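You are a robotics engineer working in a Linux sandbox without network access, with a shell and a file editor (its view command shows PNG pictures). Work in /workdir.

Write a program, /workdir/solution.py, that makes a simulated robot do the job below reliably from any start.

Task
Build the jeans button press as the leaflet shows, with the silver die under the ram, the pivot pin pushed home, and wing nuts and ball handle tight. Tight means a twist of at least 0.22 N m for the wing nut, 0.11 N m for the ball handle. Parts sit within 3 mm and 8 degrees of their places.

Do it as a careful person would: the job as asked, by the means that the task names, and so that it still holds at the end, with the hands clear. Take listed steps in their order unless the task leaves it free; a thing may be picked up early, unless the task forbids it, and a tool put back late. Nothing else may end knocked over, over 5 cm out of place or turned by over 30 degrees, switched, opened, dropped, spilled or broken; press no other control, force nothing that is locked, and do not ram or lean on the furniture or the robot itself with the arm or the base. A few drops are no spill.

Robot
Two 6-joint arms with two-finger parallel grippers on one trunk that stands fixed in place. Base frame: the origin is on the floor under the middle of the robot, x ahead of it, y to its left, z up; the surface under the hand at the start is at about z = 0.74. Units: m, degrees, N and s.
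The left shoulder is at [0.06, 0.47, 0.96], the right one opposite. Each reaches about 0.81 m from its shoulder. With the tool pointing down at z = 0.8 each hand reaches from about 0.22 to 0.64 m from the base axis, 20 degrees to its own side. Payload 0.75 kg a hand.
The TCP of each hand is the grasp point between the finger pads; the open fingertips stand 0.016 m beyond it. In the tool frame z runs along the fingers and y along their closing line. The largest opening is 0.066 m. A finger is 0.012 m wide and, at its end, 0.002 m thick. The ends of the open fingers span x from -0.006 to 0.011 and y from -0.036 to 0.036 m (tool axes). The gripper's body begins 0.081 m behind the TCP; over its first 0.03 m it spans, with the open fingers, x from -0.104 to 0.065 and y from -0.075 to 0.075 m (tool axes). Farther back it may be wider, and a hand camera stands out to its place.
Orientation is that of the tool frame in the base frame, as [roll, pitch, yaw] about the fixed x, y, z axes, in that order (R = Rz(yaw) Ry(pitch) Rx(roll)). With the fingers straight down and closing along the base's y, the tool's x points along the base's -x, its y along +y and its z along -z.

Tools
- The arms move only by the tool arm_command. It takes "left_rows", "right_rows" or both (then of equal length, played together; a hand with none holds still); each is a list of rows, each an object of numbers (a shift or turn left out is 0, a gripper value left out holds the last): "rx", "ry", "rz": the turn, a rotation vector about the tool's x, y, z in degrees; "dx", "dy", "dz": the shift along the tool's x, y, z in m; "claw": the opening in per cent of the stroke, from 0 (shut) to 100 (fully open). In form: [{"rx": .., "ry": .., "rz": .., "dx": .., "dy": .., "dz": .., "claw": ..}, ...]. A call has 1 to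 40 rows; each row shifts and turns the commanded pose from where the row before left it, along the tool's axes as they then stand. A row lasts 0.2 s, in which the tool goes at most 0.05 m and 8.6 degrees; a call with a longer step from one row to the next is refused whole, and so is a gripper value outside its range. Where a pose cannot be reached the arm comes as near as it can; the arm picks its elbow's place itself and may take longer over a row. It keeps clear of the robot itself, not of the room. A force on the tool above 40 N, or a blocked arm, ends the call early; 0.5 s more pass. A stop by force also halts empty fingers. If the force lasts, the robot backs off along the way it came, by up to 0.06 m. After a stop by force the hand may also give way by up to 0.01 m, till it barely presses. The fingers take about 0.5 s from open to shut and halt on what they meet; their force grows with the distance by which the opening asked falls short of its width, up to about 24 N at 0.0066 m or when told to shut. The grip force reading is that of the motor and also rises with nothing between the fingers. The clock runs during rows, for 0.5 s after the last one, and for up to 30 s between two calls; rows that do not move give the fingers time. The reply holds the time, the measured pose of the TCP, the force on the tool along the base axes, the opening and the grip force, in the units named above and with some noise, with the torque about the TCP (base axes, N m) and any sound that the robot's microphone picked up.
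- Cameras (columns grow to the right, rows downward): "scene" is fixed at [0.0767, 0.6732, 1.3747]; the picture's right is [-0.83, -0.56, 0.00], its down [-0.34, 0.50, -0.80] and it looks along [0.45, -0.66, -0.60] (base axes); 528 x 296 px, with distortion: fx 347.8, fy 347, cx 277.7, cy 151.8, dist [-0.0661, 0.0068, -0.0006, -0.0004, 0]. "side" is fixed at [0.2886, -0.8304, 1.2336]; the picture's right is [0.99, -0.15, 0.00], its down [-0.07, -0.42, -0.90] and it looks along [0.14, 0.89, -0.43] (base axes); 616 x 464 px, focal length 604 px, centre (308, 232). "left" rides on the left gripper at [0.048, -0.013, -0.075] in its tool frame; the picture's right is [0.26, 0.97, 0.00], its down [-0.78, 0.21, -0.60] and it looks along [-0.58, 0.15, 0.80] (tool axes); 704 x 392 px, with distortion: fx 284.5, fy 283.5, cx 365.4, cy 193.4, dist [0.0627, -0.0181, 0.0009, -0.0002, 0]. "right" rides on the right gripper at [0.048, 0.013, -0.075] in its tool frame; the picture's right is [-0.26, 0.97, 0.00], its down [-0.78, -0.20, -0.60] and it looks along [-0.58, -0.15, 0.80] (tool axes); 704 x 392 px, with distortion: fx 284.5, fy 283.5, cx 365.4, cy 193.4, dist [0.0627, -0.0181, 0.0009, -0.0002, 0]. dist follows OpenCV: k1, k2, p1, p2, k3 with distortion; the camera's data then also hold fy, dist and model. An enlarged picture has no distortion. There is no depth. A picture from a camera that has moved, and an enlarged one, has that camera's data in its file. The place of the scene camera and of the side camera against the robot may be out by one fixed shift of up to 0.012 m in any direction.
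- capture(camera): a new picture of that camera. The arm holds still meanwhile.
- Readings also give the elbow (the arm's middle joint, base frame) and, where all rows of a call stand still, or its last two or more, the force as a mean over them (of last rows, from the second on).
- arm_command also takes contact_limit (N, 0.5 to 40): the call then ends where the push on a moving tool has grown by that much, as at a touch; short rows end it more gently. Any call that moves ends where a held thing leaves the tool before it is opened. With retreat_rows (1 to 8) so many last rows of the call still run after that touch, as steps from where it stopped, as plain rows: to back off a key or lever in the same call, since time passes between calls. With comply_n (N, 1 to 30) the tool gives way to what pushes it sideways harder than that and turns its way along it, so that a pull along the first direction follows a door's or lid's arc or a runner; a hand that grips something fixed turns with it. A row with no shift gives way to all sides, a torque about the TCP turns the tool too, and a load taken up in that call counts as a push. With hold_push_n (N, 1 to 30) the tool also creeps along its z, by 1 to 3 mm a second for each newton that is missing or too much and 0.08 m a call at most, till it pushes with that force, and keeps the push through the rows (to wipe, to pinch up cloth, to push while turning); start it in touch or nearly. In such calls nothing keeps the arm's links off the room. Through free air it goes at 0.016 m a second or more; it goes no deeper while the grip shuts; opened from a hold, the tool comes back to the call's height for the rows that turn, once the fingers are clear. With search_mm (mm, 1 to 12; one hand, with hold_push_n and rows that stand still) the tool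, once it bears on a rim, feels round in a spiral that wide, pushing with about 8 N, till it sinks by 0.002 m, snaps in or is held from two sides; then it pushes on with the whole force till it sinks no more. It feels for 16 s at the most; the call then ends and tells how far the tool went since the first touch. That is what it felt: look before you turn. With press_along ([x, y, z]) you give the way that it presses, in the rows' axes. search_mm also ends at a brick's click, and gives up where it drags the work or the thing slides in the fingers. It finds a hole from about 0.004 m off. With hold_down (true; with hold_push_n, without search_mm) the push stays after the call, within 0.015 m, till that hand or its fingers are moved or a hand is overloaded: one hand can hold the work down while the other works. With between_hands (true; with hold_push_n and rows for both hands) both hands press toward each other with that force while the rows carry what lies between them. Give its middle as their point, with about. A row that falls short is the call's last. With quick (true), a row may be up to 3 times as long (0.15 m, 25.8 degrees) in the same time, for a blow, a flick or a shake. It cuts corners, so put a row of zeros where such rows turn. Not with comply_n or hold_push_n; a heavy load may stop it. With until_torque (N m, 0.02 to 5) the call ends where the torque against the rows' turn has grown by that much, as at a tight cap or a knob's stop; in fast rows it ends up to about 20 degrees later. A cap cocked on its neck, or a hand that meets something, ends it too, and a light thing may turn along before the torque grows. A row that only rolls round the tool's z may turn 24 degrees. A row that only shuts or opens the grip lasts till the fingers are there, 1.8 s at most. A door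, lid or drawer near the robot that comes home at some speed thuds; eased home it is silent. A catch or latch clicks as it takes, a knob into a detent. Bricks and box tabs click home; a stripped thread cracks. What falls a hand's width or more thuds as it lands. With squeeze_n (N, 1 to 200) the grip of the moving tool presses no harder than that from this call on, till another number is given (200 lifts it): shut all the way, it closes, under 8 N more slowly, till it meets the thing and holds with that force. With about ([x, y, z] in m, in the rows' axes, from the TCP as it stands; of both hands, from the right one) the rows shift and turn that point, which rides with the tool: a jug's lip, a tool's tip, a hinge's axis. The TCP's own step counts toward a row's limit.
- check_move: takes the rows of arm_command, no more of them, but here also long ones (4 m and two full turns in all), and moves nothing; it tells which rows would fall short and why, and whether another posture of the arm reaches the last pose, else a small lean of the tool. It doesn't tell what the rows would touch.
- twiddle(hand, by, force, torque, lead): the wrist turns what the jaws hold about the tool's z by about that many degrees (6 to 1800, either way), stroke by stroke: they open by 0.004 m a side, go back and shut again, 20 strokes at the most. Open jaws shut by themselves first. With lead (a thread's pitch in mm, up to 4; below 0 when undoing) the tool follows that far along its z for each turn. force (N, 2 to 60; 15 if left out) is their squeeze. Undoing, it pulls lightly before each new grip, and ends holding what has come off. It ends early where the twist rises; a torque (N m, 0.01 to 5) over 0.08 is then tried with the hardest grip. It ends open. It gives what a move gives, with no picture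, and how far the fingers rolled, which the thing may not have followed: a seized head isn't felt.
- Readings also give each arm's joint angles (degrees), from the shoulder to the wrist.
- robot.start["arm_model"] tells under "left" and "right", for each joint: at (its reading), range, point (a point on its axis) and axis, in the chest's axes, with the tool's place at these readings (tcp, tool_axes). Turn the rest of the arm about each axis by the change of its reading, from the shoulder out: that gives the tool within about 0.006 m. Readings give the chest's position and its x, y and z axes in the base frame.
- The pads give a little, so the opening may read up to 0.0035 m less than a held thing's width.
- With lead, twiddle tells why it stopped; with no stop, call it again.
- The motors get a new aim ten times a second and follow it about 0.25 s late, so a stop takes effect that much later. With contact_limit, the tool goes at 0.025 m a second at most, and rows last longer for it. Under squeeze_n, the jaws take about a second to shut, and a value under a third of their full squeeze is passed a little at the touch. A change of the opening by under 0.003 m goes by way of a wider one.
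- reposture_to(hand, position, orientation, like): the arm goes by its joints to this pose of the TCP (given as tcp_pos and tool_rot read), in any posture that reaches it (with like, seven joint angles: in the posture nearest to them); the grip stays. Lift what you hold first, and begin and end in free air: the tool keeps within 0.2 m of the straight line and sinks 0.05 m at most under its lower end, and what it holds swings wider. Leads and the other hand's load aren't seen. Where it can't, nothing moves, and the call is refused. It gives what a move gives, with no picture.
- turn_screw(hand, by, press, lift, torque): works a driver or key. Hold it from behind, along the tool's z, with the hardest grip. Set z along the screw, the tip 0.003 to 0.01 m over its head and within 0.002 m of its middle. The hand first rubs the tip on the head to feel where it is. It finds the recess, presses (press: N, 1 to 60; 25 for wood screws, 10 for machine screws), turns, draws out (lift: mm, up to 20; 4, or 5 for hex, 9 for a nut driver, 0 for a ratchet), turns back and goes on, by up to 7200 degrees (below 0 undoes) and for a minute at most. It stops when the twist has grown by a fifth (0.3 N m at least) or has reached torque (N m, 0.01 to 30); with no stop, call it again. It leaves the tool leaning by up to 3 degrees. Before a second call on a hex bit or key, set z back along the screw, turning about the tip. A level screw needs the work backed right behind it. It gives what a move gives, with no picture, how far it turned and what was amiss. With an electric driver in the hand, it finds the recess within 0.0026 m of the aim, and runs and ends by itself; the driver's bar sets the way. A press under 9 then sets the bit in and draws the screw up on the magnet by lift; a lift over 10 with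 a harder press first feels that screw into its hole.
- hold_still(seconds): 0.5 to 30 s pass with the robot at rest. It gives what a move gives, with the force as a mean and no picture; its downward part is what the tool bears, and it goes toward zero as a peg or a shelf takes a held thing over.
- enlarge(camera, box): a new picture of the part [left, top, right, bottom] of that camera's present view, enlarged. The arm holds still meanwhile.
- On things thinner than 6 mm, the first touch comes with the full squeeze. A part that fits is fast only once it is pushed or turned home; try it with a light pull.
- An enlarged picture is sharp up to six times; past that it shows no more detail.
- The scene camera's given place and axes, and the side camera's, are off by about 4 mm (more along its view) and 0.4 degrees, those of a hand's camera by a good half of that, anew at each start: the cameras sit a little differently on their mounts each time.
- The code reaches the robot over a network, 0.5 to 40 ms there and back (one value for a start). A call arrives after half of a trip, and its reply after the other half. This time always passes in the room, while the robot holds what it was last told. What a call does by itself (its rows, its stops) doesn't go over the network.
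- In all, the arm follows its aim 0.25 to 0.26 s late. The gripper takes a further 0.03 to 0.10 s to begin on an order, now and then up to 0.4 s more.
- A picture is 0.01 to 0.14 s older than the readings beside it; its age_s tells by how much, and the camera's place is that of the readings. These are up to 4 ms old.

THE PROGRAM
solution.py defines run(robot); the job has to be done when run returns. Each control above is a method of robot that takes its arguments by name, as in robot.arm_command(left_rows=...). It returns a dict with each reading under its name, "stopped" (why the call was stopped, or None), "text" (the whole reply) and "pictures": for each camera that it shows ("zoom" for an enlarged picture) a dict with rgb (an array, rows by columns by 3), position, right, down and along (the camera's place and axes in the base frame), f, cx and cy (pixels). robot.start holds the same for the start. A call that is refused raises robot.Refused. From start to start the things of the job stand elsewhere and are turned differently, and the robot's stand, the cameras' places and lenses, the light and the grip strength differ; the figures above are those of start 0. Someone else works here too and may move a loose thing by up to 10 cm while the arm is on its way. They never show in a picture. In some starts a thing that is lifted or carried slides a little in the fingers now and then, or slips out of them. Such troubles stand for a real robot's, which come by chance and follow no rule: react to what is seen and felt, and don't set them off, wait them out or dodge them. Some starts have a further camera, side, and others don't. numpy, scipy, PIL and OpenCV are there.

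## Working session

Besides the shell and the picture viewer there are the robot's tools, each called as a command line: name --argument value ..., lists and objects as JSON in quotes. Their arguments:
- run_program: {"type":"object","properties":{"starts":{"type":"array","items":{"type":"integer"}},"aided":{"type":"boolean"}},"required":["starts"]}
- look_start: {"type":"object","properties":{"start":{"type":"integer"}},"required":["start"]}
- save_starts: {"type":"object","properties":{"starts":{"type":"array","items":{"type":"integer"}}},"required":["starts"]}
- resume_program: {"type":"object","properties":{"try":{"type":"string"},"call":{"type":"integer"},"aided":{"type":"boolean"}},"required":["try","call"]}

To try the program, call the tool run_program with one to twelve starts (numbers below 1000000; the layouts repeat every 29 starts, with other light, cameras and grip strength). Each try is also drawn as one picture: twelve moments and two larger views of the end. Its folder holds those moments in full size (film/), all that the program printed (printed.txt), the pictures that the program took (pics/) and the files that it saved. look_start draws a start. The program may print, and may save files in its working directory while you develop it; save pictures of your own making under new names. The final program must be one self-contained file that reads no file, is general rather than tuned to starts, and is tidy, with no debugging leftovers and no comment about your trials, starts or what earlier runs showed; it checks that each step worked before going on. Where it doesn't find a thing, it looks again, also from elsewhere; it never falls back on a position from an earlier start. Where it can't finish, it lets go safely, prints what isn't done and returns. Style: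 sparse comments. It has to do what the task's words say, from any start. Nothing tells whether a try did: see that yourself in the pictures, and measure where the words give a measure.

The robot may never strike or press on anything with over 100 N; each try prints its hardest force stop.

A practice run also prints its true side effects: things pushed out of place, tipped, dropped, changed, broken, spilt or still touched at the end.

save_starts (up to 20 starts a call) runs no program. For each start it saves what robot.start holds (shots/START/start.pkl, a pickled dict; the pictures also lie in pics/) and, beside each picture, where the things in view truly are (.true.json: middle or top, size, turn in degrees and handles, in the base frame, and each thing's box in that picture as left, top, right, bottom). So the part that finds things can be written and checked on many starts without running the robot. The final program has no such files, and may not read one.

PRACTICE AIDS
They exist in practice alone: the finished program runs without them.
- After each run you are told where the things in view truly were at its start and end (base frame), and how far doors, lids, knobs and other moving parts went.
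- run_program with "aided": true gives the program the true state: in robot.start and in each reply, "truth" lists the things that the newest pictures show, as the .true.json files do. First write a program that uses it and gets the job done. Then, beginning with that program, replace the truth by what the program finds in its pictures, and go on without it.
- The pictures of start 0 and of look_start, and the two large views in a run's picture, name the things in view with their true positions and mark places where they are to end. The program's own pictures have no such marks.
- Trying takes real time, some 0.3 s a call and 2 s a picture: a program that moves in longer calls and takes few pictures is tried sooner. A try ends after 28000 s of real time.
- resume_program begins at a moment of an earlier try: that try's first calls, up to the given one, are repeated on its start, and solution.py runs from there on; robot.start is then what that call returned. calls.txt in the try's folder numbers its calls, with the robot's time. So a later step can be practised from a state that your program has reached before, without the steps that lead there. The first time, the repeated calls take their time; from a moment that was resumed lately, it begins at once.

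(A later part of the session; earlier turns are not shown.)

run_program --starts '[396,389,397,398,377,378,380,382,386,387,391,393]' --aided false

```text
start 396: the program ran to its end; ended at 2682 s after 1908 calls; force stops 0; side effects: none; picture: runs/045_start396/film.png
truly, at the start (base frame, m): press frame middle [0.597, -0.316, 0.831], turned 91.0 degrees; washer middle [0.372, 0.075, 0.755], turned -90.0 degrees; washer middle [0.372, 0.025, 0.755], turned -90.0 degrees; button die middle [0.406, 0.258, 0.757], turned -91.0 degrees; rivet die middle [0.585, 0.197, 0.759], turned -126.0 degrees; eyelet die middle [0.404, 0.127, 0.759], turned 80.0 degrees; return spring middle [0.589, 0.343, 0.753], turned -48.0 degrees; press ram middle [0.646, -0.078, 0.789], turned 16.0 degrees; press lever middle [0.434, -0.022, 0.756], turned -90.0 degrees; pivot pin middle [0.428, -0.21, 0.754], turned -90.0 degrees; wing nut middle [0.536, 0.187, 0.755], turned 129.0 degrees; wing nut middle [0.337, -0.383, 0.749], turned 104.0 degrees; ball handle middle [0.392, -0.109, 0.763], turned -130.0 degrees; press base middle [0.529, -0.02, 0.765], turned -90.0 degrees; grey project board middle [0.532, -0.02, 0.758], turned -90.0 degrees
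truly, at the end (base frame, m): press frame middle [0.56, -0.024, 0.851], turned -85.0 degrees; washer middle [0.577, 0.079, 0.774], turned 166.0 degrees; washer middle [0.568, -0.108, 0.777], turned -119.0 degrees; button die middle [0.557, 0.006, 0.779], turned -17.0 degrees; rivet die middle [0.507, 0.022, 0.769], turned -126.0 degrees; eyelet die middle [0.513, -0.038, 0.769], turned 158.0 degrees; return spring middle [0.557, 0.006, 0.889], turned 4.0 degrees; press ram middle [0.558, 0.006, 0.871], turned -26.0 degrees; press lever middle [0.556, 0.016, 0.924], turned -84.0 degrees; pivot pin middle [0.555, -0.053, 0.924], turned -82.0 degrees; wing nut middle [0.552, 0.061, 0.785], turned -85.0 degrees; wing nut middle [0.568, -0.108, 0.787], turned -167.0 degrees; ball handle middle [0.549, 0.087, 0.94], turned -65.0 degrees
setback: the washer is not quite in its place
setback: missed the washer
setback: stopped in row 1 (right hand): the held thing left the tool; the commanded pose is now the measured one
setback: the silver die has shifted too far in the fingers
undone ['washer']

start 389: the program ran to its end; ended at 2007 s after 1331 calls; force stops 0; side effects: none; picture: runs/045_start389/film.png
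truly, at the start (base frame, m): press frame middle [0.419, -0.25, 0.83], turned 76.0 degrees; washer middle [0.322, 0.225, 0.755], turned -90.0 degrees; washer middle [0.322, 0.175, 0.755], turned -90.0 degrees; button die middle [0.669, 0.274, 0.759], turned -168.0 degrees; rivet die middle [0.356, 0.246, 0.759], turned -63.0 degrees; eyelet die middle [0.346, 0.399, 0.759], turned 1.0 degrees; return spring middle [0.278, 0.17, 0.759], turned -155.0 degrees; press ram middle [0.411, 0.452, 0.789], turned 113.0 degrees; press lever middle [0.592, 0.182, 0.756], turned -119.0 degrees; pivot pin middle [0.378, -0.06, 0.754], turned -90.0 degrees; wing nut middle [0.372, 0.133, 0.755], turned 6.0 degrees; wing nut middle [0.438, 0.343, 0.755], turned -7.0 degrees; ball handle middle [0.288, -0.127, 0.763], turned 71.0 degrees; press base middle [0.479, 0.13, 0.765], turned -90.0 degrees; grey project board middle [0.482, 0.13, 0.758], turned -90.0 degrees; button press leaflet middle [0.82, 0.208, 0.873], turned -85.0 degrees
truly, at the end (base frame, m): press frame middle [0.499, 0.132, 0.851], turned -88.0 degrees; washer middle [0.496, 0.216, 0.777], turned 119.0 degrees; washer middle [0.502, 0.047, 0.777], turned 171.0 degrees; button die middle [0.498, 0.162, 0.779], turned -104.0 degrees; rivet die middle [0.449, 0.179, 0.769], turned 178.0 degrees; eyelet die middle [0.451, 0.119, 0.769], turned -116.0 degrees; return spring middle [0.459, 0.163, 0.779], turned -78.0 degrees; press ram middle [0.572, 0.22, 0.755], turned -20.0 degrees; press lever middle [0.372, 0.337, 0.756], turned -1.0 degrees; pivot pin middle [0.379, -0.06, 0.754], turned -90.0 degrees; wing nut middle [0.502, 0.046, 0.787], turned 75.0 degrees; wing nut middle [0.496, 0.216, 0.787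], turned -139.0 degrees; ball handle middle [0.289, -0.127, 0.763], turned 71.0 degrees
setback: stopped in row 1 (left hand): the held thing left the tool; the commanded pose is now the measured one
setback: the ram has slipped
setback: no place to put the ram down
setback: no place to put the ram down
setback: no place to put the ram down
setback: no place to put the ram down
setback: no place to put the ram down
setback: no place to put the ram down
setback: the lever has not stayed as it was put down
undone ['ram', 'lever']

start 397: the program ran to its end; ended at 1878 s after 1243 calls; force stops 0; side effects: none; picture: runs/045_start397/film.png
truly, at the start (base frame, m): press frame middle [0.64, -0.09, 0.831], turned -103.0 degrees; washer middle [0.322, 0.125, 0.755], turned -90.0 degrees; washer middle [0.322, 0.075, 0.755], turned -90.0 degrees; button die middle [0.643, 0.206, 0.759], turned -154.0 degrees; rivet die middle [0.553, 0.239, 0.759], turned -79.0 degrees; eyelet die middle [0.29, 0.29, 0.759], turned 15.0 degrees; return spring middle [0.617, 0.292, 0.759], turned -151.0 degrees; press ram middle [0.421, 0.236, 0.789], turned 53.0 degrees; press lever middle [0.528, -0.292, 0.756], turned 134.0 degrees; pivot pin middle [0.378, -0.16, 0.754], turned -90.0 degrees; wing nut middle [0.365, 0.162, 0.755], turned -136.0 degrees; wing nut middle [0.384, -0.304, 0.755], turned 100.0 degrees; ball handle middle [0.302, -0.26, 0.763], turned -57.0 degrees; press base middle [0.479, 0.03, 0.765], turned -90.0 degrees; grey project board middle [0.482, 0.03, 0.758], turned -90.0 degrees
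truly, at the end (base frame, m): press frame middle [0.493, 0.025, 0.851], turned -90.0 degrees; washer middle [0.493, 0.111, 0.777], turned 133.0 degrees; washer middle [0.493, -0.06, 0.777], turned -98.0 degrees; button die middle [0.494, 0.054, 0.779], turned 135.0 degrees; rivet die middle [0.445, 0.075, 0.769], turned -108.0 degrees; eyelet die middle [0.445, 0.015, 0.769], turned -118.0 degrees; return spring middle [0.493, 0.055, 0.889], turned -125.0 degrees; press ram middle [0.493, 0.055, 0.871], turned -147.0 degrees; press lever middle [0.493, 0.065, 0.924], turned -90.0 degrees; pivot pin middle [0.484, -0.004, 0.924], turned -90.0 degrees; wing nut middle [0.493, 0.11, 0.787], turned -145.0 degrees; wing nut middle [0.493, -0.06, 0.787], turned 101.0 degrees; ball handle middle [0.493, 0.137, 0.94], turned -148.0 degrees
undone []

start 398: the program ran to its end; ended at 2065 s after 1414 calls; force stops 1, the hardest at 40 N; side effects: none; picture: runs/045_start398/film.png
truly, at the start (base frame, m): press frame middle [0.529, -0.334, 0.831], turned 31.0 degrees; washer middle [0.372, 0.075, 0.755], turned -90.0 degrees; washer middle [0.372, 0.025, 0.755], turned -90.0 degrees; button die middle [0.335, 0.261, 0.759], turned 175.0 degrees; rivet die middle [0.648, 0.141, 0.759], turned 65.0 degrees; eyelet die middle [0.712, 0.195, 0.759], turned -113.0 degrees; return spring middle [0.682, 0.349, 0.753], turned -58.0 degrees; press ram middle [0.567, 0.165, 0.789], turned 59.0 degrees; press lever middle [0.434, -0.022, 0.756], turned -90.0 degrees; pivot pin middle [0.428, -0.21, 0.754], turned -90.0 degrees; wing nut middle [0.576, -0.19, 0.755], turned 20.0 degrees; wing nut middle [0.373, -0.2, 0.755], turned -171.0 degrees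; ball handle middle [0.35, -0.121, 0.763], turned -44.0 degrees; press base middle [0.529, -0.02, 0.765], turned -90.0 degrees; grey project board middle [0.532, -0.02, 0.758], turned -90.0 degrees
truly, at the end (base frame, m): press frame middle [0.541, -0.03, 0.851], turned -92.0 degrees; washer middle [0.543, 0.054, 0.777], turned -60.0 degrees; washer middle [0.539, -0.115, 0.777], turned -100.0 degrees; button die middle [0.541, 0.0, 0.779], turned 21.0 degrees; rivet die middle [0.495, 0.021, 0.769], turned -36.0 degrees; eyelet die middle [0.493, -0.04, 0.769], turned -180.0 degrees; return spring middle [0.542, 0.001, 0.889], turned -116.0 degrees; press ram middle [0.542, 0.0, 0.871], turned 19.0 degrees; press lever middle [0.542, 0.009, 0.924], turned -92.0 degrees; pivot pin middle [0.532, -0.059, 0.924], turned -89.0 degrees; wing nut middle [0.543, 0.054, 0.787], turned 72.0 degrees; wing nut middle [0.539, -0.116, 0.787], turned 107.0 degrees; ball handle middle [0.544, 0.081, 0.939], turned -20.0 degrees
setback: the wing nut is not where it was
setback: stopped (right hand): the force on the tool passed its limit at 40 N (the readings are from after the stop); the commanded pose is now the measured one
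setback: no way to bring the brass die to its place
undone []

start 377: the program ran to its end; ended at 2695 s after 1583 calls; force stops 0; side effects: none; picture: runs/045_start377/film.png
truly, at the start (base frame, m): press frame middle [0.456, -0.292, 0.831], turned 91.0 degrees; washer middle [0.322, 0.075, 0.755], turned -90.0 degrees; washer middle [0.322, 0.025, 0.755], turned -90.0 degrees; button die middle [0.568, 0.231, 0.759], turned 135.0 degrees; rivet die middle [0.408, 0.153, 0.759], turned 6.0 degrees; eyelet die middle [0.286, -0.073, 0.759], turned -98.0 degrees; return spring middle [0.535, 0.317, 0.759], turned 120.0 degrees; press ram middle [0.35, 0.357, 0.783], turned 77.0 degrees; press lever middle [0.614, -0.109, 0.756], turned -105.0 degrees; pivot pin middle [0.378, -0.21, 0.754], turned -90.0 degrees; wing nut middle [0.329, 0.139, 0.755], turned 107.0 degrees; wing nut middle [0.581, 0.037, 0.755], turned 42.0 degrees; ball handle middle [0.613, -0.348, 0.763], turned 122.0 degrees; press base middle [0.479, -0.02, 0.765], turned -90.0 degrees; grey project board middle [0.482, -0.02, 0.758], turned -90.0 degrees
truly, at the end (base frame, m): press frame middle [0.485, -0.028, 0.851], turned -95.0 degrees; washer middle [0.491, 0.056, 0.777], turned 80.0 degrees; washer middle [0.477, -0.113, 0.777], turned -96.0 degrees; button die middle [0.487, 0.002, 0.779], turned -132.0 degrees; rivet die middle [0.441, 0.026, 0.769], turned -164.0 degrees; eyelet die middle [0.435, -0.034, 0.769], turned 117.0 degrees; return spring middle [0.564, 0.289, 0.756], turned 66.0 degrees; press ram middle [0.488, 0.002, 0.849], turned -124.0 degrees; press lever middle [0.492, 0.023, 0.897], turned -97.0 degrees; pivot pin middle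 [0.378, -0.21, 0.754], turned -90.0 degrees; wing nut middle [0.492, 0.056, 0.787], turned -144.0 degrees; wing nut middle [0.477, -0.113, 0.787], turned -72.0 degrees; ball handle middle [0.613, -0.348, 0.763], turned 122.0 degrees
setback: stopped in row 11 (left hand): the held thing left the tool; the commanded pose is now the measured one
setback: the ram is not in its place
setback: the lever is not in its place
setback: the lever is not in its place
undone ['spring', 'ram', 'lever']

start 378: the program ran to its end; ended at 2555 s after 1670 calls; force stops 0; side effects: none; picture: runs/045_start378/film.png
truly, at the start (base frame, m): press frame middle [0.491, -0.358, 0.831], turned 162.0 degrees; washer middle [0.372, 0.025, 0.755], turned -90.0 degrees; washer middle [0.372, -0.025, 0.755], turned -90.0 degrees; button die middle [0.413, 0.17, 0.759], turned -73.0 degrees; rivet die middle [0.342, 0.127, 0.759], turned -137.0 degrees; eyelet die middle [0.339, 0.063, 0.759], turned 146.0 degrees; return spring middle [0.588, 0.08, 0.759], turned -1.0 degrees; press ram middle [0.663, 0.195, 0.789], turned -29.0 degrees; press lever middle [0.647, -0.057, 0.756], turned -67.0 degrees; pivot pin middle [0.428, -0.26, 0.754], turned -90.0 degrees; wing nut middle [0.396, -0.211, 0.755], turned -163.0 degrees; wing nut middle [0.441, 0.0, 0.755], turned -74.0 degrees; ball handle middle [0.581, -0.247, 0.763], turned 165.0 degrees; press base middle [0.529, -0.07, 0.765], turned -90.0 degrees; grey project board middle [0.532, -0.07, 0.758], turned -90.0 degrees
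truly, at the end (base frame, m): press frame middle [0.543, -0.073, 0.851], turned -90.0 degrees; washer middle [0.543, 0.011, 0.777], turned -162.0 degrees; washer middle [0.543, -0.159, 0.777], turned -94.0 degrees; button die middle [0.543, -0.042, 0.779], turned 30.0 degrees; rivet die middle [0.495, -0.023, 0.769], turned 73.0 degrees; eyelet die middle [0.495, -0.083, 0.769], turned 73.0 degrees; return spring middle [0.55, -0.043, 0.89], turned 144.0 degrees; press ram middle [0.458, -0.058, 0.767], turned 114.0 degrees; press lever middle [0.54, -0.027, 0.904], turned -87.0 degrees; pivot pin middle [0.392, -0.102, 0.754], turned -139.0 degrees; wing nut middle [0.543, -0.158, 0.787], turned 93.0 degrees; wing nut middle [0.543, 0.012, 0.787], turned -106.0 degrees; ball handle middle [0.582, -0.247, 0.763], turned 165.0 degrees
setback: stopped in row 11 (right hand): the arm was blocked; the commanded pose is now the measured one
setback: the wing nut is not where it was
setback: the spring is not in its place
setback: the ram has shifted too far in the fingers
setback: the ram is not where it was
setback: the ram is not where it was
setback: the ram is not in its place
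setback: the pin is not in the fork
setback: the lever is not to be seen in the fork
setback: the lever is not in its place
undone ['spring', 'ram', 'pin']

start 380: the program ran to its end; ended at 1736 s after 1191 calls; force stops 0; side effects: none; picture: runs/045_start380/film.png
truly, at the start (base frame, m): press frame middle [0.547, -0.111, 0.831], turned 170.0 degrees; washer middle [0.322, 0.225, 0.755], turned -90.0 degrees; washer middle [0.322, 0.175, 0.755], turned -90.0 degrees; button die middle [0.595, 0.118, 0.759], turned -76.0 degrees; rivet die middle [0.293, 0.295, 0.759], turned 71.0 degrees; eyelet die middle [0.554, 0.432, 0.759], turned -85.0 degrees; return spring middle [0.274, 0.176, 0.759], turned 129.0 degrees; press ram middle [0.415, 0.302, 0.789], turned 3.0 degrees; press lever middle [0.384, 0.128, 0.756], turned -90.0 degrees; pivot pin middle [0.378, -0.06, 0.754], turned -90.0 degrees; wing nut middle [0.285, -0.044, 0.755], turned 63.0 degrees; wing nut middle [0.496, -0.262, 0.749], turned 80.0 degrees; ball handle middle [0.285, -0.123, 0.763], turned 103.0 degrees; press base middle [0.479, 0.13, 0.765], turned -90.0 degrees; grey project board middle [0.482, 0.13, 0.758], turned -90.0 degrees
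truly, at the end (base frame, m): press frame middle [0.496, 0.128, 0.851], turned -89.0 degrees; washer middle [0.494, 0.212, 0.777], turned -58.0 degrees; washer middle [0.497, 0.042, 0.777], turned 178.0 degrees; button die middle [0.496, 0.157, 0.779], turned 15.0 degrees; rivet die middle [0.447, 0.176, 0.769], turned -77.0 degrees; eyelet die middle [0.448, 0.116, 0.769], turned 73.0 degrees; return spring middle [0.496, 0.158, 0.889], turned -142.0 degrees; press ram middle [0.496, 0.158, 0.871], turned -165.0 degrees; press lever middle [0.495, 0.167, 0.924], turned -89.0 degrees; pivot pin middle [0.489, 0.099, 0.924], turned -81.0 degrees; wing nut middle [0.494, 0.212, 0.787], turned 95.0 degrees; wing nut middle [0.497, 0.042, 0.787], turned -131.0 degrees; ball handle middle [0.494, 0.239, 0.94], turned -90.0 degrees
undone []

start 382: the program ran to its end; ended at 2033 s after 1489 calls; force stops 0; side effects: none; picture: runs/045_start382/film.png
truly, at the start (base frame, m): press frame middle [0.537, -0.362, 0.831], turned -81.0 degrees; washer middle [0.322, -0.025, 0.755], turned -90.0 degrees; washer middle [0.322, -0.075, 0.755], turned -90.0 degrees; button die middle [0.286, -0.106, 0.759], turned 83.0 degrees; rivet die middle [0.599, 0.126, 0.755], turned -11.0 degrees; eyelet die middle [0.59, 0.039, 0.759], turned -19.0 degrees; return spring middle [0.508, 0.035, 0.759], turned -130.0 degrees; press ram middle [0.517, 0.083, 0.789], turned -55.0 degrees; press lever middle [0.372, -0.041, 0.756], turned -106.0 degrees; pivot pin middle [0.378, -0.31, 0.754], turned -90.0 degrees; wing nut middle [0.429, 0.103, 0.755], turned 137.0 degrees; wing nut middle [0.28, -0.065, 0.755], turned -18.0 degrees; ball handle middle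 [0.36, -0.263, 0.763], turned 4.0 degrees; press base middle [0.479, -0.12, 0.765], turned -90.0 degrees; grey project board middle [0.482, -0.12, 0.758], turned -90.0 degrees
truly, at the end (base frame, m): press frame middle [0.491, -0.125, 0.851], turned -90.0 degrees; washer middle [0.491, -0.041, 0.777], turned 177.0 degrees; washer middle [0.491, -0.211, 0.777], turned 89.0 degrees; button die middle [0.491, -0.095, 0.779], turned -9.0 degrees; rivet die middle [0.444, -0.075, 0.769], turned -151.0 degrees; eyelet die middle [0.444, -0.136, 0.769], turned -131.0 degrees; return spring middle [0.492, -0.094, 0.889], turned -170.0 degrees; press ram middle [0.492, -0.095, 0.871], turned -16.0 degrees; press lever middle [0.491, -0.086, 0.924], turned -90.0 degrees; pivot pin middle [0.483, -0.154, 0.924], turned -91.0 degrees; wing nut middle [0.492, -0.04, 0.787], turned 75.0 degrees; wing nut middle [0.492, -0.21, 0.787], turned -74.0 degrees; ball handle middle [0.491, -0.014, 0.94], turned -85.0 degrees
setback: missed the hub of the wing nut
setback: the black die is not where it was
undone []

start 386: the program ran to its end; ended at 1968 s after 1301 calls; force stops 0; side effects: none; picture: runs/045_start386/film.png
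truly, at the start (base frame, m): press frame middle [0.46, -0.392, 0.831], turned 89.0 degrees; washer middle [0.372, 0.025, 0.755], turned -90.0 degrees; washer middle [0.372, -0.025, 0.755], turned -90.0 degrees; button die middle [0.373, 0.232, 0.759], turned 164.0 degrees; rivet die middle [0.327, 0.193, 0.759], turned 31.0 degrees; eyelet die middle [0.567, 0.297, 0.749], turned -1.0 degrees; return spring middle [0.518, 0.152, 0.759], turned -121.0 degrees; press ram middle [0.633, 0.166, 0.789], turned 14.0 degrees; press lever middle [0.435, -0.05, 0.756], turned -76.0 degrees; pivot pin middle [0.428, -0.26, 0.754], turned -90.0 degrees; wing nut middle [0.614, 0.023, 0.755], turned -118.0 degrees; wing nut middle [0.602, -0.38, 0.755], turned -115.0 degrees; ball handle middle [0.355, -0.28, 0.763], turned -118.0 degrees; press base middle [0.529, -0.07, 0.765], turned -90.0 degrees; grey project board middle [0.532, -0.07, 0.758], turned -90.0 degrees
truly, at the end (base frame, m): press frame middle [0.535, -0.078, 0.851], turned -93.0 degrees; washer middle [0.54, 0.005, 0.777], turned -31.0 degrees; washer middle [0.531, -0.163, 0.777], turned -87.0 degrees; button die middle [0.536, -0.048, 0.779], turned -62.0 degrees; rivet die middle [0.49, -0.027, 0.769], turned -155.0 degrees; eyelet die middle [0.487, -0.086, 0.769], turned -135.0 degrees; return spring middle [0.537, -0.048, 0.889], turned -49.0 degrees; press ram middle [0.537, -0.048, 0.871], turned -29.0 degrees; press lever middle [0.537, -0.039, 0.924], turned -93.0 degrees; pivot pin middle [0.526, -0.107, 0.924], turned -92.0 degrees; wing nut middle [0.54, 0.006, 0.787], turned -112.0 degrees; wing nut middle [0.531, -0.164, 0.787], turned 97.0 degrees; ball handle middle [0.54, 0.033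, 0.94], turned 151.0 degrees
undone []

start 387: the program ran to its end; ended at 1885 s after 1284 calls; force stops 0; side effects: none; picture: runs/045_start387/film.png
truly, at the start (base frame, m): press frame middle [0.609, -0.122, 0.831], turned 71.0 degrees; washer middle [0.322, 0.125, 0.755], turned -90.0 degrees; washer middle [0.322, 0.075, 0.755], turned -90.0 degrees; button die middle [0.28, 0.294, 0.759], turned -145.0 degrees; rivet die middle [0.586, 0.157, 0.759], turned 179.0 degrees; eyelet die middle [0.466, 0.183, 0.759], turned -21.0 degrees; return spring middle [0.413, 0.34, 0.759], turned 52.0 degrees; press ram middle [0.617, 0.324, 0.789], turned -112.0 degrees; press lever middle [0.384, 0.028, 0.756], turned -90.0 degrees; pivot pin middle [0.378, -0.16, 0.754], turned -90.0 degrees; wing nut middle [0.294, 0.223, 0.755], turned 168.0 degrees; wing nut middle [0.468, -0.147, 0.755], turned 175.0 degrees; ball handle middle [0.572, -0.368, 0.757], turned 104.0 degrees; press base middle [0.479, 0.03, 0.765], turned -90.0 degrees; grey project board middle [0.482, 0.03, 0.758], turned -90.0 degrees
truly, at the end (base frame, m): press frame middle [0.489, 0.023, 0.851], turned -93.0 degrees; washer middle [0.492, 0.107, 0.777], turned -87.0 degrees; washer middle [0.485, -0.063, 0.777], turned -95.0 degrees; button die middle [0.491, 0.053, 0.779], turned 77.0 degrees; rivet die middle [0.443, 0.074, 0.769], turned -134.0 degrees; eyelet die middle [0.44, 0.015, 0.769], turned -59.0 degrees; return spring middle [0.49, 0.054, 0.889], turned -121.0 degrees; press ram middle [0.491, 0.053, 0.871], turned -176.0 degrees; press lever middle [0.49, 0.063, 0.924], turned -92.0 degrees; pivot pin middle [0.479, -0.005, 0.924],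 turned -92.0 degrees; wing nut middle [0.492, 0.108, 0.787], turned -152.0 degrees; wing nut middle [0.486, -0.062, 0.787], turned -88.0 degrees; ball handle middle [0.493, 0.135, 0.94], turned 165.0 degrees
undone []

start 391: the program ran to its end; ended at 1676 s after 1139 calls; force stops 0; side effects: none; picture: runs/045_start391/film.png
truly, at the start (base frame, m): press frame middle [0.591, -0.33, 0.83], turned 125.0 degrees; washer middle [0.322, 0.125, 0.755], turned -90.0 degrees; washer middle [0.322, 0.075, 0.755], turned -90.0 degrees; button die middle [0.58, 0.314, 0.759], turned -42.0 degrees; rivet die middle [0.644, 0.3, 0.759], turned -110.0 degrees; eyelet die middle [0.646, 0.257, 0.759], turned -66.0 degrees; return spring middle [0.616, 0.18, 0.759], turned 24.0 degrees; press ram middle [0.391, 0.435, 0.783], turned -54.0 degrees; press lever middle [0.369, 0.16, 0.756], turned -102.0 degrees; pivot pin middle [0.378, -0.16, 0.754], turned -90.0 degrees; wing nut middle [0.385, -0.198, 0.755], turned 158.0 degrees; wing nut middle [0.372, -0.022, 0.755], turned 171.0 degrees; ball handle middle [0.305, -0.172, 0.763], turned -126.0 degrees; press base middle [0.479, 0.03, 0.765], turned -90.0 degrees; grey project board middle [0.482, 0.03, 0.758], turned -90.0 degrees
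truly, at the end (base frame, m): press frame middle [0.492, 0.026, 0.851], turned -90.0 degrees; washer middle [0.493, 0.111, 0.777], turned 81.0 degrees; washer middle [0.49, -0.059, 0.777], turned -98.0 degrees; button die middle [0.492, 0.055, 0.779], turned 51.0 degrees; rivet die middle [0.444, 0.076, 0.769], turned -113.0 degrees; eyelet die middle [0.443, 0.016, 0.769], turned -16.0 degrees; return spring middle [0.492, 0.056, 0.889], turned 46.0 degrees; press ram middle [0.492, 0.056, 0.871], turned 32.0 degrees; press lever middle [0.493, 0.066, 0.924], turned -91.0 degrees; pivot pin middle [0.484, -0.003, 0.924], turned -88.0 degrees; wing nut middle [0.491, -0.059, 0.787], turned 101.0 degrees; wing nut middle [0.493, 0.111, 0.787], turned -154.0 degrees; ball handle middle [0.494, 0.138, 0.94], turned -84.0 degrees
undone []

start 393: the program ran to its end; ended at 1662 s after 1134 calls; force stops 0; side effects: none; picture: runs/045_start393/film.png
truly, at the start (base frame, m): press frame middle [0.563, -0.431, 0.83], turned 160.0 degrees; washer middle [0.322, 0.025, 0.755], turned -90.0 degrees; washer middle [0.322, -0.025, 0.755], turned -90.0 degrees; button die middle [0.45, 0.24, 0.759], turned 83.0 degrees; rivet die middle [0.532, 0.11, 0.759], turned -104.0 degrees; eyelet die middle [0.304, 0.09, 0.759], turned 28.0 degrees; return spring middle [0.58, -0.016, 0.759], turned -153.0 degrees; press ram middle [0.34, 0.244, 0.789], turned -69.0 degrees; press lever middle [0.631, -0.182, 0.756], turned -121.0 degrees; pivot pin middle [0.378, -0.26, 0.754], turned -90.0 degrees; wing nut middle [0.394, 0.019, 0.755], turned -168.0 degrees; wing nut middle [0.304, -0.331, 0.755], turned -152.0 degrees; ball handle middle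 [0.367, -0.426, 0.757], turned -94.0 degrees; press base middle [0.479, -0.07, 0.765], turned -90.0 degrees; grey project board middle [0.482, -0.07, 0.758], turned -90.0 degrees
truly, at the end (base frame, m): press frame middle [0.492, -0.074, 0.851], turned -91.0 degrees; washer middle [0.492, 0.011, 0.777], turned -27.0 degrees; washer middle [0.49, -0.159, 0.777], turned -93.0 degrees; button die middle [0.493, -0.044, 0.779], turned 125.0 degrees; rivet die middle [0.444, -0.024, 0.769], turned -105.0 degrees; eyelet die middle [0.443, -0.083, 0.769], turned -106.0 degrees; return spring middle [0.493, -0.043, 0.889], turned -121.0 degrees; press ram middle [0.493, -0.043, 0.871], turned 75.0 degrees; press lever middle [0.493, -0.036, 0.924], turned -91.0 degrees; pivot pin middle [0.484, -0.103, 0.924], turned -90.0 degrees; wing nut middle [0.492, 0.011, 0.787], turned -123.0 degrees; wing nut middle [0.49, -0.159, 0.787], turned -65.0 degrees; ball handle middle [0.494, 0.036, 0.939], turned -151.0 degrees
undone []
```

```bash
cd /workdir; cat sc.sh; ./sc.sh 045_start396 2 230 | head -70
```

```text
#!/bin/sh
# sc.sh RUN k [width]: k-th step of a run
awk -v k=$2 '/=====/{c++} c==k' runs/$1/notes.txt | grep -v "stops so far\|checkpoint" | sed 's/  */ /g; s/\[ /[/g; s/ \]/]/g' | cut -c1-${3:-170}
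[176] ===== washer clock 274
[176] plan washer ('left', ((0, 0, 1), (0, 1, 0)), 20, 1) 2.37 True
[176] go right 1 [-14.1 -31.6 121. -1.3 92.4 -0.3]
[178] go left 1 [-44.4 31.1 99.3 -21.9 38.1 -118.4]
[181] fit washer [0. -0. 0.7] [0. 0. -0.5] 0.958 259 1
[194] width 17.1 of 18 off [-0.1 -1. 0.3]
[196] gauge washer [0.3 -0.1 0.2] [-0. -0.5 0.] 0.869 3
[196] go left 1 [-37.6 54.4 52.8 -8.4 56. -151.5]
[198] gauge washer [-0.1 0. 0.2] [-0.1 -0.6 -0.] 0.885 3
[200] aim [1. -0.5 0.] [-0.4 0.2 -0.] 0.888 501 1
[200] aim base [0.1 -0.3 0.] [0.2 0.1 0.] 0.961 488
[209] probe 4.5/1.0 3.0/0.8 2.3/0.5 1.9/-1.0 1.9/-1.2 1.8/-1.7 1.8/-2.0 1.7/-2.2 1.5/-2.7 met [-1.4 1.7 -0.] turn [-0.4 -0.6 -0.3]
[210] press 1.1/0.9 0.5/-0.0 turn [-0.3 -0.5 -0.3]
[212] let go [1.3 -0.4 1.] 38
[214] fit washer [-1. 0.6 4.3] [-0. 0.2 -0.3] 0.382 249 2
[216] aim [-0.3 0.7 -0.2] [-0.5 0.1 -0.] 0.81 773 1
[216] aim base [-0.1 -0.5 0.2] [0.4 -0.1 -0.] 0.824 716
[217] fit washer [-0.5 0.6 4.1] [-0.1 0.1 0.4] 0.368 259 2
[217] go left 1 [-42.1 21.5 94. 10.6 33.5 114.2]
[221] aim [-0. 0.7 -0.3] [-0.2 -0.1 -0.3] 0.681 831 1
[221] aim base [-0.2 -0.6 0.2] [-0.5 0. 0.] 0.835 776
[222] fit washer [-0.9 1.6 7.3] [-1.1 -0.8 0.4] 0.538 259 2
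[222] SETBACK the washer is not quite in its place 
[223] plan washer ('left', ((0, 0, 1), (0, 1, 0)), 40, 1) 2.45 True
[223] go left 1 [-26.4 50.3 66.3 -47.1 53.7 -88.2]
[226] fit washer [0.9 -0.8 -0.4] [-0.3 0.1 -3.8] 0.517 259 7
[235] width 6.4 of 18 off [2.8 0.4 -0.7]
[235] SETBACK missed the washer 
[238] go left 1 [14.3 -31.7 121.8 0.7 91.3 -0.8]
[239] go left 1 [-33.9 22.5 89.9 -19.9 40.1 -60.1]
[242] go left 1 [14.3 -31.7 121.8 0.7 91.3 -0.8]
[243] go right 1 [56.7 33.6 80.1 -32.9 35.3 29.5]
[246] seek 0 4 missing ['washer'] doubtful [] 4
[246] go right 2 [32.9 39.7 65.5 6.1 33.2 -134.7]
[249] go right 1 [-14.1 -31.6 121. -1.3 92.4 -0.3]
[250] go left 1 [-27.9 35.3 72.6 -28.8 35.6 -46.3]
[253] go left 1 [14.3 -31.7 121.8 0.7 91.3 -0.8]
[254] go right 1 [33.9 32.9 79. -21.1 27.9 114.1]
[257] go right 1 [9.4 46.3 55.5 35.5 58.1 -84.]
[260] go right 2 [33.5 30.5 88.5 50.3 42.9 5.1]
[263] go right 1 [-14.1 -31.6 121. -1.3 92.4 -0.3]
[264] go left 1 [-51. 22.8 89.6 14.6 44.2 -12.]
[267] seek 1 16 missing ['washer'] doubtful [] 4
[267] go left 1 [14.3 -31.7 121.8 0.7 91.3 -0.8]
[268] go right 1 [19.5 38.1 59. 4.5 58.2 -31.]
[271] go right 1 [42. 44.5 58.1 -43. 55.7 155.8]
[274] go right 1 [-14.1 -31.6 121. -1.3 92.4 -0.3]
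[275] go left 1 [-15.3 35.9 71.3 -25.8 82.7 127.6]
[278] go left 1 [-44.8 16.1 98.2 13.7 56.9 -34.]
[281] seek 2 24 missing ['washer'] doubtful [] 4
[281] go left 1 [-34.3 -11.3 133.2 -8.5 46.1 48.5]
[284] go left 1 [-47.5 41. 62.2 6.8 104.8 -150.4]
[287] go left 1 [-65.4 8. 111.3 17.6 56.8 -57.2]
[290] go left 1 [-50. 17.5 93.9 0.7 70.2 147.]
[293] seek 3 32 missing ['washer'] doubtful [] 4
[293] go left 1 [9.4 -0.4 122.2 -11.8 69.9 152.]
[296] go left 1 [-23.6 4.3 116.3 10.3 73.4 -130.4]
[300] seek 4 36 missing ['washer'] doubtful [] 4
[300] go left 1 [-36.6 -5.4 113.2 -0.9 75.9 -19.1]
[304] go left 1 [-21.4 12. 91. -0.2 81. -4.1]
[308] go left 1 [-22.9 33.9 57.3 2.8 85.4 -6.]
[312] go left 1 [-49.8 38.5 49.9 13.1 75.7 -19.1]
[316] go left 1 [-66.2 38.9 48.6 5.6 91.8 -49.]
[320] go left 1 [-62.9 32.7 55. 21.4 94.8 68.9]
[324] go left 1 [-39.7 7.2 94.4 0.6 57.9 -131.]
[329] go left 1 [14.3 -31.7 121.8 0.7 91.3 -0.8]
[330] go right 1 [16.7 -15. 122.9 -0.6 76.6 -1.9]
[334] go right 1 [5.5 7.1 97.7 -1.1 79.7 -13.]
[338] go right 1 [10.8 22.5 69.3 -2.4 85. -7.6]
[342] go right 1 [41.3 37.1 48.2 -10.2 86.6 22.8]
```

```bash
cd /workdir; ./sc.sh 045_start389 10 230 | head -70; echo; echo ======378; ./sc.sh 045_start378 9 230 | head -70
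```

```text
[922] ===== ram clock 1364
[922] plan ram ('left', ((0, 0, 80), (0, 1, 0)), 20, 1) 1.23 True
[922] go left 1 [-5.6 23.5 96.7 2.5 78.6 12.8]
[925] fit ram [1.1 1. 0.7] [0.6 -0.3 0.1] 0.839 184 1
[931] width 20.5 of 22 off [-0.9 0.5 0.8]
[933] gauge ram [0.2 -0. 0.3] [0.1 0.2 0.] 0.856 3
[933] go left 1 [-30.6 21.4 73.6 -12.3 66.6 -152.8]
[935] gauge ram [-0.1 -0. -0.] [0.3 0.1 0.1] 0.866 3
[937] aim [-0.1 -0.1 1.4] [0.1 -0. 0.] 0.74 352 1
[937] aim frame [-0. -0. -0.2] [0.2 0. 0.1] 0.672 430
[945] probe 0.8/8.6 0.6/7.9 0.5/5.8 0.6/3.2 0.7/2.7T 0.9/1.0 2.1/-1.7 2.0/-2.6 met [-0.8 0.2 0.] turn [-0.3 -1.1 -0.2]
[995] press 0.7/70.4 1.9/69.1 3.6/65.3 4.0/63.2 2.4/55.1 1.2/51.0 2.4/50.6 1.9/50.6 1.8/50.5 0.9/49.9 1.1/49.9 2.4/49.6 1.4/49.4 0.4/49.6 1.8/49.5 1.9/49.4 0.5/48.7 0.4/48.7 0.5/48.6 0.5/48.6 2.9/47.6 1.1/47.7 0.6/47.7 0.4/47.7 3.
[998] gauge ram [1. -0.1 -6.6] [-2.3 12.3 -0.5] 0.827 156
[1000] aim [0.3 -0.4 1.2] [0.1 -0. -0.1] 0.731 358 1
[1000] aim frame [-0. 0. -0.1] [0.1 0. 0.2] 0.665 431
[1010] probe 1.4/8.1T 0.4/7.6 0.3/7.7 0.1/7.6 0.5/3.2 0.3/3.1 0.6/3.1 0.1/-0.8 0.2/-0.9 0.2/-3.5 met [0.1 -0.1 -0.] turn [-0.8 -1.2 0.1]
[1030] press 1.8/69.5 3.1/65.7 2.3/61.1 1.4/56.1 2.4/51.6 2.2/50.7 2.5/50.4 2.3/50.2 1.9/50.1 0.6/50.0 2.0/49.9 0.7/49.4 0.8/49.4 0.9/49.3 1.0/49.3 1.5/49.2 1.4/49.2 1.6/49.2 1.0/49.2 2.2/49.2 1.6/48.9 turn [0. 1.1 0.6]
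[1033] gauge ram [0.7 -0. -1.7] [-0.1 11.7 0.] 0.756 3
[1035] aim [-0.1 -0.6 1.] [0.1 0. -0.] 0.699 440 1
[1035] aim frame [-0. 0. -0.1] [0.1 0. 0.2] 0.729 496
[1046] probe 0.8/7.7 0.4/7.3 1.0/4.6T 0.7/4.2T 0.5/6.0 1.3/4.4T 0.7/5.7 0.6/5.6 0.4/3.9 0.4/0.0 0.8/-3.0 met [-0.4 -0. 0.] turn [-0.9 -1. -1.3]
[1070] press 1.0/70.0 4.9/65.6 4.6/64.5 1.2/56.7 0.5/52.6 1.8/49.7 3.8/48.3 5.7/47.2 6.7/46.8 1.5/36.7 1.7/26.2 3.9/19.7 4.0/15.7 3.3/10.4 2.9/6.8 3.2/6.3 3.2/6.0 3.3/5.7 3.2/5.8 2.4/5.8 0.3/5.9 0.6/6.2 0.7/6.1 1.6/5.8 1.6/5.7 tur
[1073] gauge ram [-1.6 0.6 -5.6] [1.5 -34.8 0.5] 0.817 156
[1075] aim [0.5 -0.2 1.] [0. 0. -0.] 0.672 564 1
[1075] aim frame [-0. -0. -0.] [0.1 -0. 0.3] 0.727 664
[1090] probe 1.1/9.0 0.9/6.4T 1.5/5.0T 0.3/5.2 1.2/3.8T 0.8/2.4T 2.3/3.2T 0.7/6.0 0.8/4.5T 1.2/2.2T 0.6/2.5T 0.5/2.3 1.1/0.8 0.7/-0.5 0.8/-3.2 met [0.6 -0.3 -0.] turn [-0.6 -0.2 1.3]
[1131] press 1.0/69.8 0.6/66.3 0.7/66.1 1.0/65.4 4.4/58.2 5.1/54.0 2.0/50.3 2.1/50.1 2.4/50.0 2.5/50.0 2.7/49.7 2.9/49.7 1.3/49.2 1.4/49.1 1.5/49.0 1.5/49.0 1.4/49.0 1.1/49.1 0.1/48.1 0.8/47.6 1.5/47.3 3.3/44.8 4.8/43.0 3.5/37.4 4
[1134] SETBACK the ram has slipped 
[1136] SETBACK no place to put the ram down 
[1138] SETBACK no place to put the ram down 
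[1140] SETBACK no place to put the ram down 
[1142] SETBACK no place to put the ram down 
[1144] SETBACK no place to put the ram down 
[1146] SETBACK no place to put the ram down 
[1146] FAILED mount
[1148] SETBACK no place to put the ram down 

======378
[823] ===== spring clock 1229
[823] plan spring ('left', ((0, 0, 17), (0, 1, 0)), 50, 1) 1.69 True
[823] go right 1 [-18.6 -34. 122.5 -0.9 88.6 3.1]
[825] go left 1 [-45.6 46.8 85.2 84.2 23.6 75.2]
[829] fit spring [1.2 0.9 -0.5] [-0.3 -0.3 1.5] 0.573 185 1
[836] width 18.2 of 18.4 off [1.4 -0. 0.]
[838] gauge spring [-0.8 0.3 -0.1] [-0.1 -0.1 -0.1] 0.767 3
[838] go left 2 [-42.7 45.9 59.9 -29.4 28.2 -140.9]
[841] gauge spring [-0.7 -0.1 -0.5] [-0.3 -9.2 -0.2] 0.753 3
[843] aim [-0.2 -0.3 0.9] [0.2 0.1 -0.] 0.75 218 1
[843] aim frame [0.1 0.1 -0.] [0. -0.1 -0.1] 0.715 269
[852] probe 1.0/8.9 1.3/6.4T 0.7/5.2 0.4/4.0 0.8/0.3 0.6/0.7 0.5/-0.7 1.0/-2.1 1.0/-3.5 met [0.4 -0.2 -0.] turn [0.1 -0.1 -0.1]
[855] press 0.8/2.5 0.7/2.1 0.5/1.9 0.5/1.9 turn [0.4 -0.1 0.]
[857] let go [-0.2 -1.1 1.6] 38.4
[859] fit spring [0.2 -0.4 5.9] [0.3 -0.3 0.5] 0.25 189 2
[861] aim [0.1 0.4 0.9] [0.2 0. 0.1] 0.644 500 1
[861] aim frame [-0. -0. -0.] [0.1 -0.1 -0.1] 0.622 629
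[862] fit spring [-0.6 -1.2 5.3] [0.1 -0.1 0.3] 0.24 189 2
[862] go left 1 [-45.6 19.9 83.2 -8.1 32.5 -78.3]
[865] aim [-0.3 -1. 0.5] [0.4 -0. -0.] 0.607 720 1
[865] aim frame [0.1 -0.1 -0.1] [0. -0. -0.1] 0.59 780
[866] fit spring [1.1 -1.8 6.5] [0.4 -0.7 -0.8] 0.252 192 2
[866] go left 1 [12.5 -33.7 122.5 -0.1 90.6 -3.]
[867] go right 1 [44.9 16.5 78.8 -9.3 49.2 -107.5]
[870] aim [0.7 -2. 0.6] [0.1 -0. -0.2] 0.664 553 1
[870] aim frame [0. -0. 0.] [0.1 -0. 0.] 0.652 676
[871] fit spring [-1.3 -0.5 -0.7] [-0.1 -0.1 -0.4] 0.254 128 2
[871] SETBACK the spring is not in its place 
[872] go right 1 [-18.6 -34. 122.5 -0.9 88.6 3.1]
[873] go right 1 [47. 24.1 85.4 -11.3 42. 13.]
[876] go right 1 [-18.6 -34. 122.5 -0.9 88.6 3.1]
[877] go left 1 [-51.2 35.4 69. 14.7 44.3 103.7]
[880] seek 0 4 missing ['spring'] doubtful [] 4
[880] go left 1 [12.5 -33.7 122.5 -0.1 90.6 -3.]
[881] go right 1 [34.4 23.1 95.4 -6.9 25.7 115.]
[884] go right 1 [4.8 27.1 87. 49.1 52. 154.8]
[887] go right 1 [-18.6 -34. 122.5 -0.9 88.6 3.1]
[888] go left 1 [-37.8 36.3 73. 35.7 35.5 70.1]
[891] go left 1 [12.5 -33.7 122.5 -0.1 90.6 -3.]
[892] go right 2 [44.3 54.7 39.1 -12.9 44.7 9.7]
[895] go right 2 [-18.6 -34. 122.5 -0.9 88.6 3.1]
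[896] go left 1 [-27.3 39.7 56.6 -0.8 49.8 -96.4]
[899] go left 1 [-7. 44.1 59.9 -38.6 55.4 86.2]
[902] seek 1 16 missing ['spring'] doubtful [] 4
[902] go left 1 [12.5 -33.7 122.5 -0.1 90.6 -3.]
[903] go right 1 [16.9 33.2 78.1 10.1 33.7 86.1]
[906] go right 1 [-4.9 34.9 75.2 42. 55.8 -93.9]
[909] seek 2 20 missing ['spring'] doubtful [] 4
[909] go right 1 [-18.6 -34. 122.5 -0.9 88.6 3.1]
[910] go left 1 [-43.4 -0.5 108. -2.3 74. -26.1]
[914] go left 1 [-27.3 14.7 87.8 -1.6 79.5 -10.4]
[918] go left 1 [-28.3 34.7 49.5 2.2 90.7 -11.5]
[922] go left 1 [-48.3 41.3 45.2 6.5 72.8 -2.4]
[926] go left 1 [-74.4 34.2 53.1 11. 85.3 -42.9]
[930] go left 1 [-64.8 35.2 51.1 20.1 89.6 80.9]
[934] go left 1 [-45.6 12.6 87.6 2.2 57.2 -138.3]
[939] go left 1 [12.5 -33.7 122.5 -0.1 90.6 -3.]
[940] go right 1 [5.9 -20.2 127.2 -0.6 73.1 -4.]
[944] go right 1 [-2.2 3.8 101.8 -1.1 74.5 -12.]
[948] go right 1 [4. 34.6 55.1 -0.8 90.5 -5.8]
[952] go right 1 [31.5 36.6 45.3 -2.2 90.4 6.6]
[956] go right 1 [51.5 11.9 90.7 1.8 76.4 41.2]
[960] go right 1 [53.5 8.7 91.3 -21.2 80.7 -51.8]
[964] go right 1 [17.5 -9.7 114.1 9.7 52.8 111.8]
[969] seek 3 62 missing ['spring'] doubtful [] 4
[969] go right 1 [-18.6 -34. 122.5 -0.9 88.6 3.1]
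[970] go left 1 [-17.9 3.8 117.6 -16.8 62.2 127.]
[973] go left 1 [-50.9 -10.8 134.6 15.6 47. -44.1]
[976] go left 1 [12.5 -33.7 122.5 -0.1 90.6 -3.]
[977] go right 1 [28. 31. 81.9 3.6 30.9 -130.7]
```

```bash
cd /workdir; ./sc.sh 045_start377 9 230 | head -90
```

```text
[969] ===== spring clock 1411
[969] plan spring ('left', ((0, 0, 17), (0, 1, 0)), 30, 1) 0.537 True
[969] go right 2 [-18.8 -34.7 123. 3.6 91.3 -1.3]
[971] go left 1 [-5.2 51.1 62.7 -25.1 82.2 -53.6]
[974] fit spring [0.6 0. -0.9] [-0.6 0.6 0.5] 0.583 172 1
[983] width 18.2 of 18.4 off [0.3 0.4 0.3]
[985] gauge spring [-0.3 0.1 0.3] [-0.3 1.4 -0.2] 0.805 3
[985] go left 2 [-50.1 39.3 62.5 10.3 49.9 162.7]
[986] >> arm_command stopped in row 11 (left hand): the held thing left the tool; the commanded pose is now the measured one stopped in row 11 (left hand): the held thing left the tool; the commanded pose is now the measured one
[986] SETBACK stopped in row 11 (left hand): the held thing left the tool; the commanded pose is now the measured one 
[990] go left 1 [15.1 -34.1 122.8 1.4 92.2 0.1]
[991] go left 1 [-34.5 36.6 64.9 16.7 80.7 -80.2]
[994] go left 1 [-11.1 30.7 75.3 -14.5 72.8 100.8]
[997] seek 0 4 missing ['spring'] doubtful [] 4
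[997] go left 1 [-35.4 33.9 63.9 10.4 70.6 -20.4]
[1000] go left 1 [-7.6 27.2 92.6 -51.6 50.5 -144.1]
[1003] go left 1 [-11.1 7.5 117.3 -38.9 39.2 -21.5]
[1006] go left 1 [-46.4 38.1 65.4 27.5 85.8 -93.4]
[1009] seek 1 12 missing ['spring'] doubtful [] 4
[1009] go left 1 [-35. -3.4 122.2 2.7 46.8 11.4]
[1012] go left 1 [-56.5 25.3 87.6 25.9 81.5 -106.2]
[1015] go left 1 [-36. 32.1 68.7 -5.8 66.3 43.4]
[1018] go left 1 [15.1 -34.1 122.8 1.4 92.2 0.1]
[1019] go right 1 [40.2 32.1 64.4 17.2 51.9 -155.7]
[1023] seek 2 20 missing ['spring'] doubtful [] 4
[1023] go right 2 [35.8 26.1 86.3 37.1 50.2 29.2]
[1027] go right 1 [-18.8 -34.7 123. 3.6 91.3 -1.3]
[1028] go left 1 [-36.2 26.8 85.7 -32.6 51.6 -27.1]
[1031] go left 1 [-51.4 29.7 76.9 3.7 89.3 -154.6]
[1034] go left 1 [-56. -6. 128.2 10.4 45.1 -14.6]
[1037] seek 3 28 missing ['spring'] doubtful [] 4
[1037] go left 1 [-75.5 20.4 93.5 16.8 71.6 -94.]
[1040] go left 1 [-49.9 28.7 79.8 -10.4 82.6 150.]
[1044] go left 1 [-66.1 34.9 67.9 13.6 87. -110.6]
[1048] go left 1 [-53.6 5.8 113.6 -1.5 46.2 25.3]
[1051] seek 4 36 missing ['spring'] doubtful [] 4
[1051] go left 1 [-43. -12.6 121.4 -0.8 74. -25.2]
[1055] go left 1 [-24.3 3.4 103.3 0. 76.6 -6.8]
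[1059] go left 1 [-22.7 35.5 54.5 0.1 93.4 -5.5]
[1063] go left 1 [-47.4 34.6 46. 5. 87.5 -0.]
[1067] go left 1 [-65.7 39.6 47.2 -1.4 95.1 -48.7]
[1071] go left 1 [-67.9 37.1 47.9 20.3 103.5 50.8]
[1075] go left 1 [-45.6 0.5 103.6 3.8 54.8 -138.]
[1080] go left 1 [15.1 -34.1 122.8 1.4 92.2 0.1]
[1081] go right 1 [18.9 -26.5 132.8 4.5 76.2 4.]
[1085] go right 1 [4.4 -3.6 111.4 3.7 74.8 -10.4]
[1089] go right 1 [8.6 25.7 70.6 4. 86.3 -6.1]
[1093] go right 1 [37.2 34. 50.6 1.4 90.5 7.5]
[1097] go right 1 [58.9 15.1 87. 6. 79.1 43.7]
[1101] go right 1 [60.8 11.7 87.9 -16.6 86.8 -50.]
[1105] go right 1 [27.9 -13. 117.8 9. 52.9 119.3]
[1110] seek 0 42 missing ['spring'] doubtful [] 4
[1110] go right 1 [-18.8 -34.7 123. 3.6 91.3 -1.3]
[1111] go left 1 [-30.5 28.2 79.5 15.7 66. -48.6]
[1114] go left 1 [-9.3 35.1 67.5 -14.3 76.4 101.6]
[1117] go left 1 [15.1 -34.1 122.8 1.4 92.2 0.1]
[1118] go right 1 [35.6 38. 62.3 9.6 65.6 -40.8]
[1121] go right 1 [-18.8 -34.7 123. 3.6 91.3 -1.3]
[1122] go left 1 [-51.6 29.2 73.9 15.4 47.1 104.7]
[1125] go left 1 [-40.5 24.1 86.3 23.6 51. -34.7]
[1128] go left 1 [-7.6 27.2 92.6 -51.6 50.5 -144.1]
[1132] go left 1 [-5.6 33.3 72. -12.6 82.5 134.5]
[1136] go left 1 [-22.6 9.2 110.4 9. 47.3 -10.]
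[1139] seek 1 58 missing ['spring'] doubtful [] 4
[1139] go left 1 [-41.9 19.1 94.3 -15.4 65.4 102.2]
[1142] go left 1 [-65.9 36.1 65.8 13.6 87.9 -110.2]
[1145] go left 1 [-49.4 4. 117.4 11.9 71.3 -126.7]
[1148] go left 1 [-10.5 -16.2 139.9 -17.1 56. 107.1]
[1151] seek 2 66 missing ['spring'] doubtful [] 4
[1151] go left 1 [-18.5 35.6 64. -9.9 91.7 149.6]
[1154] go left 1 [-52.9 28.4 84.7 32.3 82. 11.6]
[1157] go left 1 [-47.5 17.8 102.1 39.9 58.1 35.1]
[1160] go left 1 [-3.3 29.2 83.3 -33.8 71.8 -127.3]
[1163] seek 3 74 missing ['spring'] doubtful [] 4
[1163] go left 1 [15.1 -34.1 122.8 1.4 92.2 0.1]
[1164] go right 1 [18.7 30. 73.3 12.7 43.6 -146.6]
[1164] OVERTIME
[1164] FAILED mount
```

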